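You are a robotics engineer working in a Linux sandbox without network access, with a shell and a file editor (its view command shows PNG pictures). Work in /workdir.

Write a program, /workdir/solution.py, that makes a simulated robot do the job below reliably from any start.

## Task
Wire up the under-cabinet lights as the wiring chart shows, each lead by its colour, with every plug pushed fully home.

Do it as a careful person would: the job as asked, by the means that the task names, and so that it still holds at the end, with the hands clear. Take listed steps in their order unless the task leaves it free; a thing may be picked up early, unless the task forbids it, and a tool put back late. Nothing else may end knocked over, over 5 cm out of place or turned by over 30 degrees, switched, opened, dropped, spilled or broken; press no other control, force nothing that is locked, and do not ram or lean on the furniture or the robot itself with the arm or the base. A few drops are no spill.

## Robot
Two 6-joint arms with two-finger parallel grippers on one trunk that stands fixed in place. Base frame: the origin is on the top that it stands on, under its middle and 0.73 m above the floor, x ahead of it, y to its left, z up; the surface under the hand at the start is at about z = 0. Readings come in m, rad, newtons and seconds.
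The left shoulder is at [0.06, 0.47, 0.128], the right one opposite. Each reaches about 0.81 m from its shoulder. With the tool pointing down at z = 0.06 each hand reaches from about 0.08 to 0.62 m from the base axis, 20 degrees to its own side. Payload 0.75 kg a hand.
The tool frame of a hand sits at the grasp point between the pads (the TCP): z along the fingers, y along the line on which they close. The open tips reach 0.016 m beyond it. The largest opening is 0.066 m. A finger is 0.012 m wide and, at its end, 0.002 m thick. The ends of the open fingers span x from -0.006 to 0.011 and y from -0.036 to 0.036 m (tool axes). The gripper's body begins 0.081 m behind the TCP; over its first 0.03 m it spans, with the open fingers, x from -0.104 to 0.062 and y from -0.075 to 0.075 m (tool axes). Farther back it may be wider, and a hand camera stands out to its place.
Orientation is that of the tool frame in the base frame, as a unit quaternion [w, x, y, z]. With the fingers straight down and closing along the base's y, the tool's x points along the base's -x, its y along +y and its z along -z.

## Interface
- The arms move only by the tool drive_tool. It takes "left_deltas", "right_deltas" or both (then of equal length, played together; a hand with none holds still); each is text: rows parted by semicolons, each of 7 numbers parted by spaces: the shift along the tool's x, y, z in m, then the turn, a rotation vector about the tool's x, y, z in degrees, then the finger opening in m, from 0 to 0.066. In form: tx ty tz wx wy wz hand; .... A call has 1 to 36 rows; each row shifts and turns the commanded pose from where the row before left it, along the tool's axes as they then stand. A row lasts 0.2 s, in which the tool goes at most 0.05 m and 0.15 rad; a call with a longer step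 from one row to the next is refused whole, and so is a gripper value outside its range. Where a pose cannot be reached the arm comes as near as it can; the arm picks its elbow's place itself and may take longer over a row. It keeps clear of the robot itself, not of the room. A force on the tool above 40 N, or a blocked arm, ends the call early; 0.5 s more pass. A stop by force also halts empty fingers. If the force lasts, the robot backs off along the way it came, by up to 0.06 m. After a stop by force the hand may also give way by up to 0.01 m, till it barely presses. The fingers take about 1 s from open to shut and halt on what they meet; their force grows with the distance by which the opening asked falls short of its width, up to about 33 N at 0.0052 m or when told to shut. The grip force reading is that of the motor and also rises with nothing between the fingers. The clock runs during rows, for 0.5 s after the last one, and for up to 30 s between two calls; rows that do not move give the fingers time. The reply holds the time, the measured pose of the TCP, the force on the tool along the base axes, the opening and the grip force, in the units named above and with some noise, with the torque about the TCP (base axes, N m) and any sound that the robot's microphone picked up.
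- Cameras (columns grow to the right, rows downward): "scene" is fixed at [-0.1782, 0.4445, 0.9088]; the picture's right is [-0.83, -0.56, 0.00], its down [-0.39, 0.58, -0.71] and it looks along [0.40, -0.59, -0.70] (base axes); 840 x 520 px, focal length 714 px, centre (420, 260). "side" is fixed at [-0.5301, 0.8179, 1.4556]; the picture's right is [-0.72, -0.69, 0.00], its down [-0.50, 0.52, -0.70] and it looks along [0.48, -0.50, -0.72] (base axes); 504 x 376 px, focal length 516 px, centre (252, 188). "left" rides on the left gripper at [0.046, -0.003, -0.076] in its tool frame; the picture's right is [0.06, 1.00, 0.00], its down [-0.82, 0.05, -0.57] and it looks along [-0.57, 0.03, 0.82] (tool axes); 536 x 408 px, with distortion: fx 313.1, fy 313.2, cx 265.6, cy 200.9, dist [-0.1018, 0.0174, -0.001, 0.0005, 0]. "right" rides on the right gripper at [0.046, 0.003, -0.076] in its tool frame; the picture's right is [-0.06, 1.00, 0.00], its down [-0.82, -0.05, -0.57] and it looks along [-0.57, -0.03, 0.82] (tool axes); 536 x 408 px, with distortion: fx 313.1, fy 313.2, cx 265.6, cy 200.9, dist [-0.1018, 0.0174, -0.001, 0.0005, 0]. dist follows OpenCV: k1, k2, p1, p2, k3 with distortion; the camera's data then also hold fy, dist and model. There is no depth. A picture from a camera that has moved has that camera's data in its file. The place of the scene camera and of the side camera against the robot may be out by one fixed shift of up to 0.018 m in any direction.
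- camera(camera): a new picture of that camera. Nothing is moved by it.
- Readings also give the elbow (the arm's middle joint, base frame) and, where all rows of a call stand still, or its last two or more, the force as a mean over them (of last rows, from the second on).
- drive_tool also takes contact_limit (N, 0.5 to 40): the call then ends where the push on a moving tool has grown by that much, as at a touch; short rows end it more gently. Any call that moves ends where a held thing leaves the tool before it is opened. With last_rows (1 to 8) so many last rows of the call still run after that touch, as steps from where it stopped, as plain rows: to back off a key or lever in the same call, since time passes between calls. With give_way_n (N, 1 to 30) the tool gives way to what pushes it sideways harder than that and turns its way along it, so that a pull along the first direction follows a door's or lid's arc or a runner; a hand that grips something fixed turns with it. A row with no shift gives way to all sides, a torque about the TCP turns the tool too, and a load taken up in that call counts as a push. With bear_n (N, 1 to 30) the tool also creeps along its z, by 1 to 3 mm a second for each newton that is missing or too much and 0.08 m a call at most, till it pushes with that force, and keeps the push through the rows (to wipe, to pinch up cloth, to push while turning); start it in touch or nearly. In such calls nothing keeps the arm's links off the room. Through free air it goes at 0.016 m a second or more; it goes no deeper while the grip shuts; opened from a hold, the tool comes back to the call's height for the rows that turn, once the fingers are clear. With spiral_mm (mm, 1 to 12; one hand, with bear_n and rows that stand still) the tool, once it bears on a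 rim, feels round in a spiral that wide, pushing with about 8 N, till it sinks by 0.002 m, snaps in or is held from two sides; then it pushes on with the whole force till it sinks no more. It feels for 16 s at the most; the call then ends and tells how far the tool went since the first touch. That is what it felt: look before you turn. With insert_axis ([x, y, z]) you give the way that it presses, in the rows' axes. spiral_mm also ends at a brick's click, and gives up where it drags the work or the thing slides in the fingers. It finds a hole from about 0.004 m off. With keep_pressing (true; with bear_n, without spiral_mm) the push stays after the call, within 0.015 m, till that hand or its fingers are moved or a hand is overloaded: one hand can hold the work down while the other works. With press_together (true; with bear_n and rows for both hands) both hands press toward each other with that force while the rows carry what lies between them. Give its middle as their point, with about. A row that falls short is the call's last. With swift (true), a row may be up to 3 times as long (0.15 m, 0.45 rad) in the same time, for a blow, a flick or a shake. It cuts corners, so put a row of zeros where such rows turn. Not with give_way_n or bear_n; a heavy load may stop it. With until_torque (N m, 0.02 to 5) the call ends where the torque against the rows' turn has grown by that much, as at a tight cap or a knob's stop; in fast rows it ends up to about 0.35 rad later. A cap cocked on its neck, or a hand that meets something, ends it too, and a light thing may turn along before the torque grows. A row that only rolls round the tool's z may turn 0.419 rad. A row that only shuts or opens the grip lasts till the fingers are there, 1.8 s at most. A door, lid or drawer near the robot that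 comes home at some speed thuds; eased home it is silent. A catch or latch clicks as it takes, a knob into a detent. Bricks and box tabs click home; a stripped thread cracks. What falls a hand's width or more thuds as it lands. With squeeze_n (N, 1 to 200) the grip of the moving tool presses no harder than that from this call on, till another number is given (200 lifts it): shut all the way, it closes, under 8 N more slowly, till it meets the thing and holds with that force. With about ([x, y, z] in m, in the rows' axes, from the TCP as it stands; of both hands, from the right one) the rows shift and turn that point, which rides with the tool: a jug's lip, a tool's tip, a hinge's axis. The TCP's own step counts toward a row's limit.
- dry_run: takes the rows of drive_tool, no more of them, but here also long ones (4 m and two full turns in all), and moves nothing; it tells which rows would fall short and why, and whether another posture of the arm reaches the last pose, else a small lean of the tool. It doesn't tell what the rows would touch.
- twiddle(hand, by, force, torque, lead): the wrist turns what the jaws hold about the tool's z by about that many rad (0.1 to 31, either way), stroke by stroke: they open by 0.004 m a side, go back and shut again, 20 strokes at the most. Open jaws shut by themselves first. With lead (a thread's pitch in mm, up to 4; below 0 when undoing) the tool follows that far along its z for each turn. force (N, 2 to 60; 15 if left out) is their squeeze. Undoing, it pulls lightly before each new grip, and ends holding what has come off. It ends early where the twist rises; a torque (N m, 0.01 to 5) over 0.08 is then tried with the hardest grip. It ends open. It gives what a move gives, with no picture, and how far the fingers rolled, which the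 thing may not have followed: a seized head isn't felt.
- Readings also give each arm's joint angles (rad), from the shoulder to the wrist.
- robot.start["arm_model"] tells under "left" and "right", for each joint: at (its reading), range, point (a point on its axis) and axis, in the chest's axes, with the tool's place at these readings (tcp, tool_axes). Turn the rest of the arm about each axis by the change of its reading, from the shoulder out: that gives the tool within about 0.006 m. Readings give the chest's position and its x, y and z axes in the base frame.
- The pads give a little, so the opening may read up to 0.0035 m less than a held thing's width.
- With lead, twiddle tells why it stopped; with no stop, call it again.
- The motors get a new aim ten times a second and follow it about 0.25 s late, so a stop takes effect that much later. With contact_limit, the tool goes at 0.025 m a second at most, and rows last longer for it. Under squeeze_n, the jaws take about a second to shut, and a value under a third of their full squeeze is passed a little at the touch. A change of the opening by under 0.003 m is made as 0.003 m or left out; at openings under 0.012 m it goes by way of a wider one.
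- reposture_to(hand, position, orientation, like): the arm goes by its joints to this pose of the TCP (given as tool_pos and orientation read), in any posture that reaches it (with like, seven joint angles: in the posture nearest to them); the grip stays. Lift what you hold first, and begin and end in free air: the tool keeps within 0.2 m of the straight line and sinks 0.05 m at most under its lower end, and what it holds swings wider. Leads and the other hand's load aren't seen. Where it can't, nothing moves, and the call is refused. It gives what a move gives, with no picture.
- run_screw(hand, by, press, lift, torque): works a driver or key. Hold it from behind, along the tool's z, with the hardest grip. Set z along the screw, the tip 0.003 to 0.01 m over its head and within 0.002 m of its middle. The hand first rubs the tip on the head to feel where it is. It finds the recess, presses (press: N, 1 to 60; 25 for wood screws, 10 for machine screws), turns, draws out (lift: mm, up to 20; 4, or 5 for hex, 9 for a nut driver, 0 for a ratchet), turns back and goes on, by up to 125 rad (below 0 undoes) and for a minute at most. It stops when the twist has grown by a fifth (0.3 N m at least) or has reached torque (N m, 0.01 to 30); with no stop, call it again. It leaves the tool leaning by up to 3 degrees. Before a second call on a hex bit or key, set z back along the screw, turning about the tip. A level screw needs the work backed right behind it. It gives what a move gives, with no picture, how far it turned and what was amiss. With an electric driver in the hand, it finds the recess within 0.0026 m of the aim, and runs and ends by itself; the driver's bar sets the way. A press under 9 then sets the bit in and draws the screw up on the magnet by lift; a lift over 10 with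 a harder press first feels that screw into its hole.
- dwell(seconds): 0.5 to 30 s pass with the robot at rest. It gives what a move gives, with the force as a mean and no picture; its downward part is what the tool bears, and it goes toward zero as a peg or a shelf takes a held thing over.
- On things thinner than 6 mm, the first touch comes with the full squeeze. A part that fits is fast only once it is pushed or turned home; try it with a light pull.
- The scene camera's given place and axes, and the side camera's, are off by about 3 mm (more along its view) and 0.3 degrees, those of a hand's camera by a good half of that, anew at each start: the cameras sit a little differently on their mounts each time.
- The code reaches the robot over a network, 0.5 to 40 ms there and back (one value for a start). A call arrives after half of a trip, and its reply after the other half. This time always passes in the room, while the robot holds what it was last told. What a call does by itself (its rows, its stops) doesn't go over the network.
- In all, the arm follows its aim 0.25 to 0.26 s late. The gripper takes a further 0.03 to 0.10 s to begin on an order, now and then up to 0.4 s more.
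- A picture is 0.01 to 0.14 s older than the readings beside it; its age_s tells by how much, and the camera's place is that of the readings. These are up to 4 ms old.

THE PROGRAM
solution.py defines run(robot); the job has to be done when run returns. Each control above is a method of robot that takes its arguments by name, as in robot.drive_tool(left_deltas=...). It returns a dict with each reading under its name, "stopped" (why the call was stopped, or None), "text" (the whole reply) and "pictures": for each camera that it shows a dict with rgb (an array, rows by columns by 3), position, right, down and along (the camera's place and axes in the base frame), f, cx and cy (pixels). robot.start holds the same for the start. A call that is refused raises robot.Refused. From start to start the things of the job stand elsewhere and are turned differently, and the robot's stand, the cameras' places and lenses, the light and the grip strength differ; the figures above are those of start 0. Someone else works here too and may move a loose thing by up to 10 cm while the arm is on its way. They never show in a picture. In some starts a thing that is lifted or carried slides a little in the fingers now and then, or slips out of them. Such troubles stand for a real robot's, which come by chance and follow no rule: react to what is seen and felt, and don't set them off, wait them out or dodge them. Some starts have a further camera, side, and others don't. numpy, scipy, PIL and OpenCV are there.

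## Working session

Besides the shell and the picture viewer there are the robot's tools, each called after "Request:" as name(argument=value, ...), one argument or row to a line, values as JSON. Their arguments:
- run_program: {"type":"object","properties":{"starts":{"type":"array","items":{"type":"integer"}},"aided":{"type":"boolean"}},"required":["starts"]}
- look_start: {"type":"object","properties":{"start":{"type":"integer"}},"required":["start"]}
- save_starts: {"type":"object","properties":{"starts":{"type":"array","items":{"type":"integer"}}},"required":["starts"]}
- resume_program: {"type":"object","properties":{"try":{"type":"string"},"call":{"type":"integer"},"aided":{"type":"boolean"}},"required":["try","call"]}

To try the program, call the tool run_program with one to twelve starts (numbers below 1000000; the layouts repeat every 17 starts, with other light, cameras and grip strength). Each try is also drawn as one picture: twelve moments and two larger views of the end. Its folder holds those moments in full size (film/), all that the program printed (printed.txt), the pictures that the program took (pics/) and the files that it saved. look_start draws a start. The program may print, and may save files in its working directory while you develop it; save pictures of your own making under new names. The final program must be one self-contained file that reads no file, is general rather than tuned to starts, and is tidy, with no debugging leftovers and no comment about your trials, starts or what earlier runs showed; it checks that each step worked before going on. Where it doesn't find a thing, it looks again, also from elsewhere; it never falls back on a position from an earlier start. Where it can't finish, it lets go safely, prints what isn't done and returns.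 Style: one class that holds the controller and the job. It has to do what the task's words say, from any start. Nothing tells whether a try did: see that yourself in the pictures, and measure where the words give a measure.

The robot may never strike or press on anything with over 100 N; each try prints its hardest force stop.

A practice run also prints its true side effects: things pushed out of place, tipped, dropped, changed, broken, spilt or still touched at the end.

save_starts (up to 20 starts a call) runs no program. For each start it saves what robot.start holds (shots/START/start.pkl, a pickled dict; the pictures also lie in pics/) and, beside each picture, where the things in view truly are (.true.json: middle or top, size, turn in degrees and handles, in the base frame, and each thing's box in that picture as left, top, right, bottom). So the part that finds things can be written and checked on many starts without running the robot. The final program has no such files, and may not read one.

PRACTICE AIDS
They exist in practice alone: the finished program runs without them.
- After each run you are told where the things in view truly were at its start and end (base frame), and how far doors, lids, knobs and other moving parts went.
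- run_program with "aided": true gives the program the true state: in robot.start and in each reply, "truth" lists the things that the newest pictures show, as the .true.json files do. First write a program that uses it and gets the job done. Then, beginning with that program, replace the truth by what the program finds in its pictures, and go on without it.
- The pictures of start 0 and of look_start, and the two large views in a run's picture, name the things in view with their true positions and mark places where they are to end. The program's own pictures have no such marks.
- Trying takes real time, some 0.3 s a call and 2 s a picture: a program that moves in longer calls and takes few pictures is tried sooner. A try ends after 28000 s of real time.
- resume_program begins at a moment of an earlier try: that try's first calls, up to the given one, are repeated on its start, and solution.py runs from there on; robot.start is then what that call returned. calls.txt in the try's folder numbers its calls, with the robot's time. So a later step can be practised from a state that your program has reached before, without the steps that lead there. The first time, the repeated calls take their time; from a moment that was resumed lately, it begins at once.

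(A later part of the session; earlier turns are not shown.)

View /workdir/v/s.png

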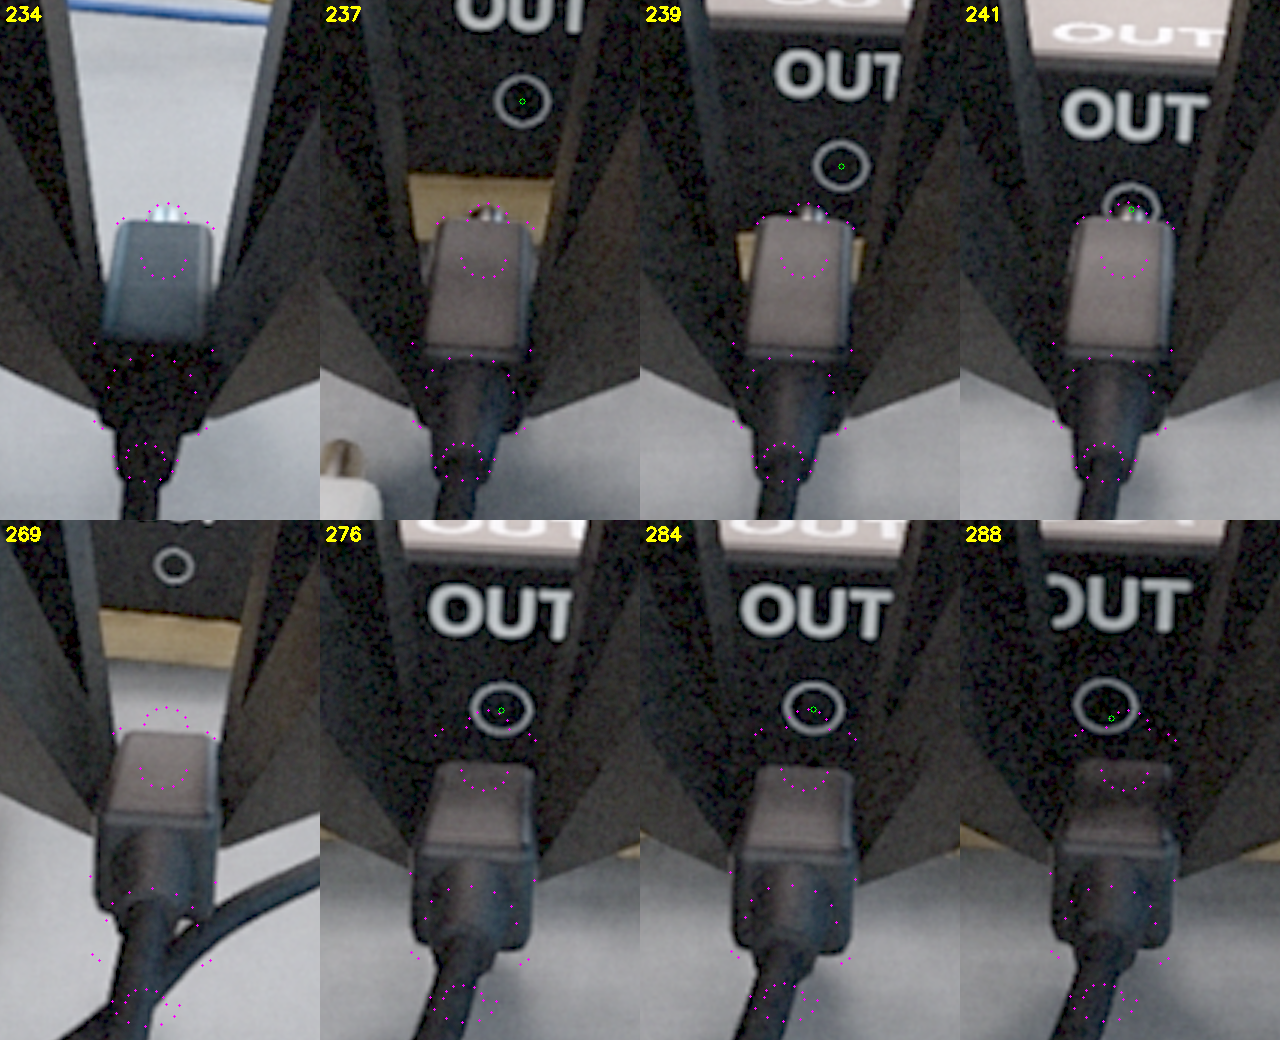

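```bash
cd /workdir && wc -l src/*.py dev/*.py && cat src/a_geom.py
```

```text
  232 src/a_geom.py
  318 src/b_vision.py
  136 src/b_wtable.py
  279 src/c_control.py
  369 src/d_job.py
    4 src/z_run.py
   60 dev/e1.py
   13 dev/e2.py
   57 dev/full.py
   20 dev/logger.py
 1488 total
"""Wire up the under-cabinet lights: five leads, ten plugs, each pushed fully home.

All places are kept in the rail's frame: x runs into the sockets from the devices' front
faces, y along the rail to the robot's left, z up from the table.  A plug's frame has its
origin in the middle of the plug's body and x toward the pin.
"""
from itertools import product
from types import SimpleNamespace as Record

import cv2
import numpy as np
from scipy import ndimage
from scipy.spatial.transform import Rotation

# The wiring chart: lead colour -> its two sockets, the left one first.
CHART = {
    "black": ("supply out", "dimmer in"),
    "white": ("dimmer out", "splitter in"),
    "red": ("splitter A", "range light"),
    "blue": ("splitter B", "sink light"),
    "yellow": ("splitter C", "pantry light"),
}
LEAD_FOR = {socket: colour for colour, sockets in CHART.items() for socket in sockets}

# The rail and its devices: (low corner, high corner, edge radius, colour).
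WOOD, TABLE = (140, 110, 62), (125, 128, 132)
DARK, GREY, WHITE = (22, 22, 24), (95, 100, 110), (200, 200, 200)
RAIL_PARTS = [
    ((-0.0008, -0.3284, 0.0014), (0.0793, 0.3658, 0.0118), 0.0003, WOOD),
    ((0.0, 0.2347, 0.0118), (0.0605, 0.3496, 0.0481), 0.0046, DARK),
    ((0.0, 0.1419, 0.0118), (0.0556, 0.2221, 0.0472), 0.0046, GREY),
    ((0.0, -0.0424, 0.0118), (0.0509, 0.1226, 0.0461), 0.0046, DARK),
    ((0.0, -0.1273, 0.012), (0.0691, -0.0587, 0.0467), 0.0046, WHITE),
    ((0.0, -0.2193, 0.012), (0.0691, -0.1507, 0.0467), 0.0046, WHITE),
    ((0.0, -0.3113, 0.012), (0.0691, -0.2427, 0.0467), 0.0046, WHITE),
]
RAIL = Record(**{key: np.array(values, float)
                 for key, values in zip(("lo", "hi", "radius", "colour"), zip(*RAIL_PARTS))})
SOCKET_HEIGHT, HOLE_RADIUS, RING_RADIUS = 0.026, 0.00325, 0.004
SOCKETS = {name: np.array([0.0, y, SOCKET_HEIGHT]) for name, y in {
    "supply out": 0.277, "dimmer in": 0.202, "dimmer out": 0.162,
    "splitter in": 0.100, "splitter A": 0.060, "splitter B": 0.020, "splitter C": -0.020,
    "sink light": -0.093, "range light": -0.185, "pantry light": -0.277}.items()}

# A plug: a square body, the pin ahead of it and a conical strain relief behind it.
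HALF_LENGTH, HALF_WIDTH, PIN_LENGTH = 0.013, 0.006, 0.010
BODY = Record(lo=-np.array([[0.0134, 0.00595, 0.00595]]), hi=np.array([[0.0133, 0.00595, 0.00595]]),
              radius=np.array([0.0015]))
RELIEF = ((-0.013, 0.00445), (-0.023, 0.00297))
TIP = np.array([HALF_LENGTH + PIN_LENGTH, 0.0, 0.0])
PLUG_PARTS = [np.array([signs * (BODY.hi[0] - 0.0008 * (1 - axis))
                        for signs in product((1, -1), repeat=3) for axis in np.eye(3)])]
PLUG_PARTS += [np.array([(x, r * np.cos(a), r * np.sin(a)) for x, r in ends for a in np.arange(12) * np.pi / 6])
               for ends in (RELIEF, ((-0.023, 0.0018), (-0.038, 0.0018)), ((0.013, 0.0028), (0.023, 0.0028)))]
# The mix of R, G and B in which a lead stands out.
HUES = {"red": (1, -0.5, -0.5), "blue": (-1, 0, 1), "yellow": (0.5, 0.5, -1),
        "white": (0.1, 0.3, 0.6), "black": (-0.34, -0.33, -0.33)}

# The outline of a finger as the hand's camera sees it (tool axes, y from the pad outward).
FINGER = np.array([[0.0157, 0.0264, -0.027], [0.0085, 0.0027, 0.016], [0.0085, 0, 0.016], [-0.0012, 0, 0.016],
                   [-0.025, 0.006, -0.055], [-0.033, 0.008, -0.075], [-0.033, 0.09, -0.075],
                   [0.0157, 0.09, -0.027]])
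PAD_MIDDLE, FINGER_HEEL, FINGER_END = 0.0037, 0.0085, 0.016
OPEN, NARROW = 0.066, 0.024
JOINTS = [0, 1, 3, 4, 5, 6]
STIFFNESS = np.array([65.0, 265.0, 260.0, 60.0, 240.0, 45.0])

# Boxes that the hand keeps clear of: the chart, the bench on the right, the plumbing parts on the left.
SURROUNDINGS = [((0.095, -0.4, 0.0), (0.3, 0.4, 0.18)), ((-0.22, -0.9, 0.0), (0.5, -0.362, 0.175)),
                ((-0.24, 0.435, 0.0), (-0.075, 1.0, 0.105)), ((-0.24, 0.44, 0.0), (0.3, 1.0, 0.06)),
                ((-0.24, 0.53, 0.0), (0.3, 1.0, 0.105))]


# ---------------------------------------------------------------- poses and kinematics

def pose(rotation=np.eye(3), place=(0, 0, 0)):
    matrix = np.eye(4)
    matrix[:3, :3], matrix[:3, 3] = rotation, place
    return matrix


def turn(axes, angles):
    return Rotation.from_euler(axes, angles, degrees=True).as_matrix()


def nearest_rotation(columns):
    left, _, right = np.linalg.svd(np.column_stack(columns))
    return left @ right


def inv(matrix):
    return pose(matrix[:3, :3].T, -matrix[:3, :3].T @ matrix[:3, 3])


def twist(vector):
    return pose(cv2.Rodrigues(np.array(vector[3:6], float))[0], vector[:3])


def untwist(matrix):
    return np.r_[matrix[:3, 3], Rotation.from_matrix(matrix[:3, :3]).as_rotvec()]


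def apply(matrix, points):
    return np.asarray(points) @ matrix[:3, :3].T + matrix[:3, 3]


def shifted(matrix, by):
    return pose(place=by) @ matrix


def swung(matrix, pivot, rotation):
    """A pose turned about a point by a rotation vector."""
    return twist(np.r_[pivot, rotation]) @ shifted(matrix, -pivot)


def unit(vectors):
    return vectors / (np.linalg.norm(vectors, axis=-1, keepdims=True) + 1e-12)


def heading(matrix):
    """Where a frame's x axis points on the table, in degrees."""
    return np.degrees(np.arctan2(matrix[1, 0], matrix[0, 0]))


def tool_pose(place, yaw=0.0, tilt=0.0):
    """Fingers down, leaning forward by tilt, the whole turned by yaw."""
    return pose(turn("ZY", [yaw, -tilt]) @ np.diag([-1.0, 1.0, -1.0]), place)


def make_chain(model, chest):
    points = np.array(model["point"])[JOINTS] + chest
    chain = Record(at=np.array(model["at"])[JOINTS], range=np.array(model["range"])[JOINTS],
                   axes=unit(np.array(model["axis"])[JOINTS]), points=points,
                   tool=pose(nearest_rotation(model["tool_axes"]), np.array(model["tcp"]) + chest),
                   shoulder=points[1], wrist=points[4])
    chain.upper = np.linalg.norm(points[2] - points[1])
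    chain.fore = np.linalg.norm(points[4] - points[2])
    chain.wrist_in_tool = apply(inv(chain.tool), chain.wrist)
    straight = forward(chain, chain.at * [1, 1, 1, 0, 0, 0])
    chain.roll_signs = np.sign([chain.axes[3] @ straight[:3, 2], chain.axes[5] @ chain.tool[:3, 2]])
    return chain


def forward(chain, joints):
    total = np.eye(4)
    for axis, point, angle in zip(chain.axes, chain.points, joints - chain.at):
        rotation = cv2.Rodrigues(axis * angle)[0]
        total = total @ pose(rotation, point - rotation @ point)
    return total @ chain.tool


def arm_angles(chain, wrist):
    """Azimuth, upper arm's fall and elbow's bend that put the wrist at that place."""
    offset = wrist - chain.shoulder
    span = np.linalg.norm(offset)
    bend = (span ** 2 - chain.upper ** 2 - chain.fore ** 2) / (2 * chain.upper * chain.fore)
    rise = (span ** 2 + chain.upper ** 2 - chain.fore ** 2) / (2 * chain.upper * span)
    return np.array([np.arctan2(offset[1], offset[0]) * np.sign(chain.axes[0, 2]),
                     -np.arcsin(offset[2] / span) - np.arccos(np.clip(rise, -1, 1)),
                     np.arccos(np.clip(bend, -1, 1))])


def backward(chain, tool):
    """The joint angles for a tool pose, with the elbow up and the wrist bent down."""
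    joints = ideal_backward(chain, tool)
    return 2 * joints - ideal_backward(chain, forward(chain, joints))


def ideal_backward(chain, tool):
    joints = np.zeros(6)
    joints[:3] = (chain.at[:3] + arm_angles(chain, apply(tool, chain.wrist_in_tool))
                  - arm_angles(chain, chain.wrist))
    rest = forward(chain, joints)[:3, :3].T @ tool[:3, :3]
    joints[3] = chain.roll_signs[0] * np.arctan2(rest[1, 2], rest[0, 2])
    joints[4] = np.arccos(np.clip(rest[2, 2], -1, 1))
    joints[5] = chain.roll_signs[1] * np.arctan2(rest[2, 1], -rest[2, 0])
    return joints


def jacobian(function, at, step=1e-5):
    value = function(at)
    return np.column_stack([(function(at + step * e) - value) / step for e in np.eye(len(at))])


def grasp(tilt, along, roll=0.0, clearance=0.001):
    """The hand's pose in a lying plug's frame, with the finger ends that far over the table."""
    sin, cos = np.sin(np.radians(tilt)), np.cos(np.radians(tilt))
    height = clearance - HALF_WIDTH + FINGER_END * cos + FINGER_HEEL * sin + 0.009 * np.sin(np.radians(abs(roll)))
    return pose(turn("x", roll)) @ tool_pose((along + PAD_MIDDLE / cos - height * sin / cos, 0, height), 0, tilt)


def lying(x, y, yaw):
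    return pose(turn("z", yaw), (x, y, HALF_WIDTH))


def seated(socket, depth=PIN_LENGTH):
    """A plug's pose with its pin that deep in a socket."""
    return pose(place=SOCKETS[socket] - TIP + [depth, 0, 0])


def apart(a, b):
    return np.linalg.norm(a[:2, 3] - b[:2, 3])


def withdrawn(tool, by):
    return tool @ pose(place=(0, 0, -by))


def hand_points(opening):
    """Points on the fingers and on the gripper's body."""
    fingers = [(x, side * (opening / 2 + y), FINGER_END - rise)
               for rise in np.arange(0, 0.06, 0.004) for side in (1, -1)
               for x in np.linspace(FINGER[3, 0] - 0.335 * rise, FINGER_HEEL + 0.17 * rise, 4)
               for y in np.linspace(0, min(0.0027 + 0.55 * rise, 0.028), 3)]
    bar = product(np.linspace(-0.03, 0.03, 4), np.linspace(-0.075, 0.075, 11), (-0.081, -0.111))
    spine = product(np.linspace(-0.11, 0.065, 11), (-0.025, 0, 0.025), (-0.081, -0.111))
    camera = product((0.035, 0.065), (-0.02, 0.02), (-0.068,))
    return np.array([*fingers, *bar, *spine, *camera])


HAND = hand_points(NARROW)


def plug_box(socket):
    return SOCKETS[socket] + [(-0.036, -HALF_WIDTH, -HALF_WIDTH), (0, HALF_WIDTH, HALF_WIDTH)]


def gap_to(tool, boxes):
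    """How near the hand comes to the boxes."""
    low, high = np.moveaxis(np.array(boxes), 1, 0)
    points = apply(tool, HAND)[:, None]
    return np.maximum(low - points, points - high).max(2).min()
```

```bash
cd /workdir && cat src/b_vision.py
```

```text
# ---------------------------------------------------------------- pictures

def make_view(picture):
    rgb = picture["rgb"].astype(np.float32)
    return Record(rgb=rgb, hidden=np.zeros(rgb.shape[:2], np.float32),
                  focal=np.array([picture["f"], picture.get("fy", picture["f"])]),
                  centre=np.array([picture["cx"], picture["cy"]]),
                  dist=np.array(picture.get("dist", np.zeros(5)), float),
                  given=pose(nearest_rotation([picture[k] for k in ("right", "down", "along")]),
                             picture["position"]))


def project(view, points):
    """Pixels of points given in the camera's frame."""
    flat = np.clip(points[..., :2] / np.maximum(points[..., 2:], 1e-3), -1.6, 1.6)
    x, y = flat[..., 0], flat[..., 1]
    k1, k2, p1, p2, k3 = view.dist
    r = x * x + y * y
    gain = 1 + r * (k1 + r * (k2 + r * k3))
    bent = np.stack([x * gain + 2 * p1 * x * y + p2 * (r + 2 * x * x),
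                     y * gain + p1 * (r + 2 * y * y) + 2 * p2 * x * y], -1)
    return bent * view.focal + view.centre


def sample(image, pixels):
    flat = pixels.reshape(-1, 2).astype(np.float32)
    padded = np.concatenate([flat, np.zeros((1024 - len(flat) % 1024, 2), np.float32)])
    values = cv2.remap(image, padded.reshape(-1, 1024, 2), None, cv2.INTER_LINEAR,
                       borderMode=cv2.BORDER_REPLICATE)
    return values.reshape((-1,) + image.shape[2:])[:len(flat)].reshape(pixels.shape[:-1] + image.shape[2:])


def visible(view, pixels):
    size = np.array(view.hidden.shape[::-1])
    return ((pixels > 1) & (pixels < size - 2)).all(-1) & (sample(view.hidden, pixels) < 0.5)


def disc(radius):
    return cv2.getStructuringElement(cv2.MORPH_ELLIPSE, (2 * radius + 1, 2 * radius + 1))


def finger_mask(view, mount, opening, margin):
    mask = np.zeros(view.hidden.shape, np.uint8)
    for side in (1, -1):
        corners = (FINGER + [0, opening / 2, 0]) * [1, side, 1]
        outline = np.linspace(corners, np.roll(corners, -1, 0), 8, axis=1).reshape(-1, 3)
        cv2.fillPoly(mask, [project(view, apply(inv(mount), outline)).round().astype(np.int32)], 1)
    return cv2.dilate(mask, disc(margin)).astype(np.float32)


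def first_hit(solid, eye, points):
    """Which of the solid's boxes the rays through the points meet first; -1 for none."""
    rays = points - eye
    rays = np.where(np.abs(rays) < 1e-9, 1e-9, rays)[:, None]
    near, far = (solid.lo - eye) / rays, (solid.hi - eye) / rays
    enter, leave = np.minimum(near, far).max(2), np.maximum(near, far).min(2)
    depth = np.where((enter < leave) & (enter > 0), enter, np.inf)
    return np.where(np.isfinite(depth.min(1)), depth.argmin(1), -1)


def contour(solid, eye, step):
    """Points on the outlines of rounded boxes, with their tangents, normals and box numbers."""
    found = []
    for part, (lo, hi, radius) in enumerate(zip(solid.lo, solid.hi, solid.radius)):
        middle, half = (lo + hi) / 2, (hi - lo) / 2
        for axis in range(3):
            tangent = np.eye(3)[axis]
            count = int(2 * (half[axis] - 0.7 * radius - 0.001) / step) + 1
            along = (np.arange(count) - (count - 1) / 2) * step
            for signs in ((1, 1), (1, -1), (-1, 1), (-1, -1)):
                outward = np.roll((0,) + signs, axis)
                if (outward * (eye - middle) > half).sum() != 1:
                    continue
                points = middle + outward * (half - radius) + along[:, None] * tangent
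                normals = unit(np.cross(tangent, points - eye))
                normals *= np.sign(normals @ outward)[:, None]
                found.append(np.column_stack([points + radius * normals, np.tile(tangent, (count, 1)),
                                              normals, np.full(count, part)]))
    found = np.concatenate(found)
    return found[:, :3], found[:, 3:6], found[:, 6:9], found[:, 9].astype(int)


def parabola_peak(before, at, after):
    return np.clip(0.5 * (before - after) / np.minimum(before - 2 * at + after, -1e-9), -1, 1)


def match_edges(view, seen, points, tangents, normals, hues, reach, weight):
    """Look along each normal for the fall of its hue.

    Gives rows of (point, pixel found, direction in the picture, weight); the weight is zero
    where an edge that should be in view was not found."""
    local = apply(seen, points)
    pixels = project(view, local)
    along = project(view, apply(seen, points + 1e-3 * tangents)) - pixels
    usable = (np.linalg.norm(along, axis=1) > 0.25) & (local[:, 2] > 0.04)
    along = unit(along)
    across = along[:, ::-1] * [-1, 1]
    outward = project(view, apply(seen, points + 1e-3 * normals)) - pixels
    across *= np.sign((across * outward).sum(1))[:, None]
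    steps = np.arange(-reach - 3, reach + 3.1, 0.5)
    lines = pixels[:, None] + across[:, None] * steps[:, None]
    usable &= visible(view, lines[:, 2:-2:2]).all(1)
    colours = sum(sample(view.rgb, lines + side * along[:, None]) for side in (-1.5, 0, 1.5)) / 3
    profile = (colours * hues[:, None]).sum(2)
    fall = -2 * ndimage.gaussian_filter1d(profile, 1.5, axis=1, order=1)[:, 5:-5]
    steps = steps[5:-5]
    row = np.arange(len(points))
    best = (fall * (1 - 0.4 * (steps / reach) ** 2))[:, 1:-1].argmax(1) + 1
    before, at, after = (fall[row, best + k] for k in (-1, 0, 1))
    good = (at > 2.5) & (at >= 0.97 * np.maximum(before, after))
    offsets = steps[best] + 0.5 * parabola_peak(before, at, after)
    weights = weight * good * np.clip(at / 15, 0, 1)
    return np.column_stack([points, pixels + offsets[:, None] * across, across, weights])[usable]


def correlate(patch, weight, model):
    """The normalised correlation with the model over the unhidden part, at each offset."""
    def total(image, kernel):
        return cv2.matchTemplate(image, kernel, cv2.TM_CCORR)

    patch, model, ones = weight * (patch - patch.mean()), model - model.mean(), np.ones_like(model)
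    count = total(weight, ones) + 1e-3
    a, b = total(patch, ones), total(weight, model)
    spreads = (total(patch * patch, ones) - a * a / count) * (total(weight, model * model) - b * b / count)
    score = (total(patch, model) - a * b / count) / np.sqrt(np.maximum(spreads, 1.0))
    return score, count / model.size


def match_socket(view, seen, centre, reach):
    """The pixel of an empty socket's middle, or None."""
    pixel = project(view, apply(seen, centre))
    per_mm = project(view, apply(seen, centre + 1e-3 * np.eye(3)[1:])) - pixel
    coarsest = np.linalg.svd(per_mm)[1][1]
    if coarsest < 0.55 or np.abs(pixel - view.centre).max() > view.centre[0]:
        return None
    cell, half = 0.00025, 22
    slack = int(reach / coarsest * 1e-3 / cell) + 3
    y, z = np.meshgrid(*[np.arange(-half - slack, half + slack + 1) * cell] * 2)
    pixels = project(view, apply(seen, centre + np.stack([0 * y, y, z], -1)))
    radius = np.hypot(y, z)[slack:-slack, slack:-slack]
    face = RAIL.colour[first_hit(RAIL, centre - [0.1, 0, 0], centre[None])[0]].mean()
    model = np.where(radius < HOLE_RADIUS, 8, np.where(radius < RING_RADIUS, 140, face))
    blur = 0.8e-3 / cell / np.linalg.norm(per_mm, axis=1)[::-1]
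    model = ndimage.gaussian_filter(model.astype(np.float32), blur, mode="nearest")
    score, shown = correlate(sample(view.rgb, pixels).mean(2), visible(view, pixels).astype(np.float32), model)
    score[shown < 0.35] = 0
    row, column = np.add(np.unravel_index(score[1:-1, 1:-1].argmax(), (2 * slack - 1,) * 2), 1)
    if score[row, column] < 0.8 or score[row - 1:row + 2, column - 1:column + 2].min() <= 0:
        return None
    offset = np.array([0, column - slack + parabola_peak(*score[row, column - 1:column + 2]),
                       row - slack + parabola_peak(*score[row - 1:row + 2, column])]) * cell
    return project(view, apply(seen, centre + offset))


def match_rail(view, seen, reach, empty):
    """Matches for the outlines of the rail and its devices, and for the empty sockets."""
    eye = inv(seen)[:3, 3]
    points, tangents, normals, parts = contour(RAIL, eye, 0.005)
    behind = first_hit(RAIL, eye, points + 0.002 * normals)
    contrast = RAIL.colour[parts] - np.vstack([RAIL.colour, TABLE])[behind]
    keep = ((first_hit(RAIL, eye, points - 0.001 * normals) == parts)
            & (first_hit(RAIL, eye, points + 0.004 * normals) == behind)
            & (np.linalg.norm(contrast, axis=1) > 50)
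            & ~((behind < 0) & (RAIL.colour[parts, 2] > 90)))
    rows = [match_edges(view, seen, points[keep], tangents[keep], normals[keep],
                        unit(contrast[keep]), min(reach, 8), 0.8 if reach < 8 else 0.05)]
    for name in empty:
        pixel = match_socket(view, seen, SOCKETS[name], reach + 1)
        if pixel is not None:
            rows.append([np.r_[SOCKETS[name], pixel, direction, 15.0] for direction in np.eye(2)])
    return np.concatenate(rows)


def match_plug(view, seen, reach, colour):
    """Matches for the outline of a plug's body and strain relief."""
    eye = inv(seen)[:3, 3]
    points, tangents, normals, _ = contour(BODY, eye, 0.0012)
    relief = plug_outlines(view, seen)[1]
    pixels = project(view, apply(seen, points))
    keep = np.array([cv2.pointPolygonTest(relief, tuple(p), True) < -2 for p in pixels])
    parts = [(points[keep], tangents[keep], normals[keep])]
    (x0, r0), (x1, r1) = RELIEF
    share = np.linspace(0.1, 0.9, 7)[:, None]
    for side in (1, -1):
        normal = side * unit(np.cross([1, 0, 0], eye))
        points = (x0 + share * (x1 - x0)) * np.array([1, 0, 0]) + (r0 + share * (r1 - r0)) * normal
        points = points[first_hit(BODY, eye, points + 0.001 * normal) < 0]
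        tangent = unit(np.array([x1 - x0, 0, 0]) + (r1 - r0) * normal)
        parts.append((points, np.tile(tangent, (len(points), 1)), np.tile(normal, (len(points), 1))))
    points, tangents, normals = (np.concatenate(column) for column in zip(*parts))
    hues = np.tile(HUES[colour], (len(points), 1))
    return match_edges(view, seen, points, tangents, normals, hues, reach, 2.0)


def match_fingers(view, seen, reach, opening):
    """Matches for the edges of both fingers near their ends."""
    parts = []
    for first, last, normal, share in ((1, 0, (1, 0, 0), np.linspace(0.03, 0.6, 16)),
                                       (2, 3, (0, -1, 0), np.linspace(0.15, 0.85, 6)),
                                       (3, 4, (0, -1, 0), np.linspace(0.03, 0.55, 14))):
        edge = FINGER[last] - FINGER[first]
        points = FINGER[first] + [0, opening / 2, 0] + share[:, None] * edge
        parts += [np.stack(np.broadcast_arrays(points, unit(edge), normal)) * [1, side, 1] for side in (1, -1)]
    points, tangents, normals = np.concatenate(parts, axis=1)
    return match_edges(view, seen, points, tangents, normals, np.tile(HUES["black"], (len(points), 1)), reach, 1.0)


def plug_outlines(view, seen):
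    """The convex outlines in the picture of a plug's body, strain relief, cable end and pin."""
    return [cv2.convexHull(project(view, apply(seen, part)).astype(np.float32)) for part in PLUG_PARTS]


def hide_plug(view, seen, margin):
    mask = np.zeros(view.hidden.shape, np.uint8)
    for outline in plug_outlines(view, seen):
        cv2.fillConvexPoly(mask, outline.round().astype(np.int32), 1)
    view.hidden = np.maximum(view.hidden, cv2.dilate(mask, disc(margin)))


def fit(view, model, mean, covariance, matcher, reaches, start=None):
    """Fit a state to a picture, against its prior.

    model(state) is the thing's pose in the camera's frame, and matcher(pose, reach) gives
    the matches near that pose."""
    precision = np.linalg.inv(covariance)
    state = np.array(mean if start is None else start, float)
    for reach in reaches:
        seen = model(state)
        rows = matcher(seen, reach)
        points, pixels, directions, weights = rows[:, :3], rows[:, 3:5], rows[:, 5:7], rows[:, 7]

        def misses(at):
            return ((project(view, apply(at, points)) - pixels) * directions).sum(1)

        slope = (jacobian(lambda v: misses(seen @ twist(v)), np.zeros(6))
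                 @ jacobian(lambda s: untwist(inv(seen) @ model(s)), state))
        for scale in (reach / 2, reach / 4, reach / 6, reach / 8):
            miss = misses(model(state))
            weighted = slope.T * weights / (1 + (miss / max(scale, 0.6)) ** 2)
            information = weighted @ slope + precision
            state = state - np.linalg.solve(information, weighted @ miss + precision @ (state - mean))
    agree = (np.abs(misses(model(state))) < 1.0) & (weights > 0)
    return Record(state=state, covariance=np.linalg.inv(information), rows=rows, agree=agree,
                  share=agree.sum() / max(len(rows), 1), support=weights[agree].sum(),
                  surprise=np.sqrt((state - mean) @ precision @ (state - mean)))


def state_for(model, seen, mean, covariance):
    """The likeliest state that gives a pose."""
    state = mean
    for _ in range(3):
        slope = jacobian(lambda s: untwist(inv(seen) @ model(s)), state)
        miss = untwist(inv(seen) @ model(state)) + slope @ (mean - state)
        state = mean - covariance @ slope.T @ np.linalg.solve(slope @ covariance @ slope.T + 1e-8 * np.eye(6), miss)
    return state


def rail_likeness(view, candidates, blur):
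    """How well the picture's colours agree with the rail at each of the candidate poses."""
    seen = candidates[len(candidates) // 2]
    ys = np.arange(-0.36, 0.40, 0.008)
    section = ([(x, 0.0) for x in (-0.02, -0.01, 0.02, 0.05)] + [(0.0, z) for z in (0.005, 0.015, 0.035)]
               + [(x, 0.044) for x in (0.008, 0.02, 0.035)])
    points = np.array([(x, y, z) for x, z in section for y in ys])
    parts = first_hit(RAIL, inv(seen)[:3, 3], points)
    local = apply(seen, points)
    keep = ((parts >= 0) | (points[:, 0] < 0)) & (np.abs(local[:, :2]).max(1) < 1.1 * local[:, 2])
    keep = np.random.default_rng(0).permutation(np.flatnonzero(keep))[:400]
    mix = np.array([[0.33, 2.5], [0.33, 0.0], [0.33, -2.5]], np.float32)
    expected = np.vstack([RAIL.colour, TABLE])[parts[keep]] @ mix
    image = cv2.GaussianBlur(view.rgb, (0, 0), blur) @ mix
    scores = []
    for batch in np.array_split(candidates, len(candidates) // 2000 + 1):
        pixels = project(view, points[keep] @ batch[:, :3, :3].transpose(0, 2, 1) + batch[:, None, :3, 3])
        weight = visible(view, pixels)[..., None]
        count = weight.sum(1, keepdims=True) + 1e-6
        a, b = ((v - (v * weight).sum(1, keepdims=True) / count) * weight
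                for v in (sample(image, pixels), expected))
        score = (a * b).sum((1, 2)) / np.sqrt((a * a).sum((1, 2)) * (b * b).sum((1, 2)) + 1e-6)
        scores.append(score * np.minimum(count[:, 0, 0] / (0.5 * len(keep) + 1), 1))
    return np.concatenate(scores)


def search_rail(view, candidates_at, middle, span, counts, blur):
    """A coarse-to-fine grid search for the rail over three numbers."""
    span = np.array(span, float)
    for _ in range(3):
        axes = [m + np.linspace(-s, s, n) for m, s, n in zip(middle, span, counts)]
        grid = np.stack(np.meshgrid(*axes), -1).reshape(-1, 3)
        scores = rail_likeness(view, candidates_at(grid), blur)
        middle = grid[scores.argmax()]
        span, counts, blur = 3 * span / (np.array(counts) - 1), (7, 7, 7), max(blur / 2, 1)
    return candidates_at(middle[None])[0], scores.max()


def poses(rotations, places):
    matrices = np.tile(np.eye(4), (len(rotations), 1, 1))
    matrices[:, :3, :3], matrices[:, :3, 3] = rotations, places
    return matrices


def find_rail_on_table(view):
    """The rail's pose in the base frame, roughly, from a fixed camera."""
    def candidates_at(grid):
        return inv(view.given) @ poses(turn("z", grid[:, 2:]), grid * [1, 1, 0])

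    seen, score = search_rail(view, candidates_at, (0.45, 0.0, 0.0), (0.24, 0.42, 20), (33, 43, 11), 4)
    return view.given @ seen, score


def aim_at_rail(view, seen, span):
    """The rail's pose in a hand's camera, allowing for an error in the camera's aim."""
    def candidates_at(grid):
        return poses(Rotation.from_rotvec(grid, degrees=True).as_matrix(), 0) @ seen

    return search_rail(view, candidates_at, (0, 0, 0), (span,) * 3, (15, 15, 9), 3)
```

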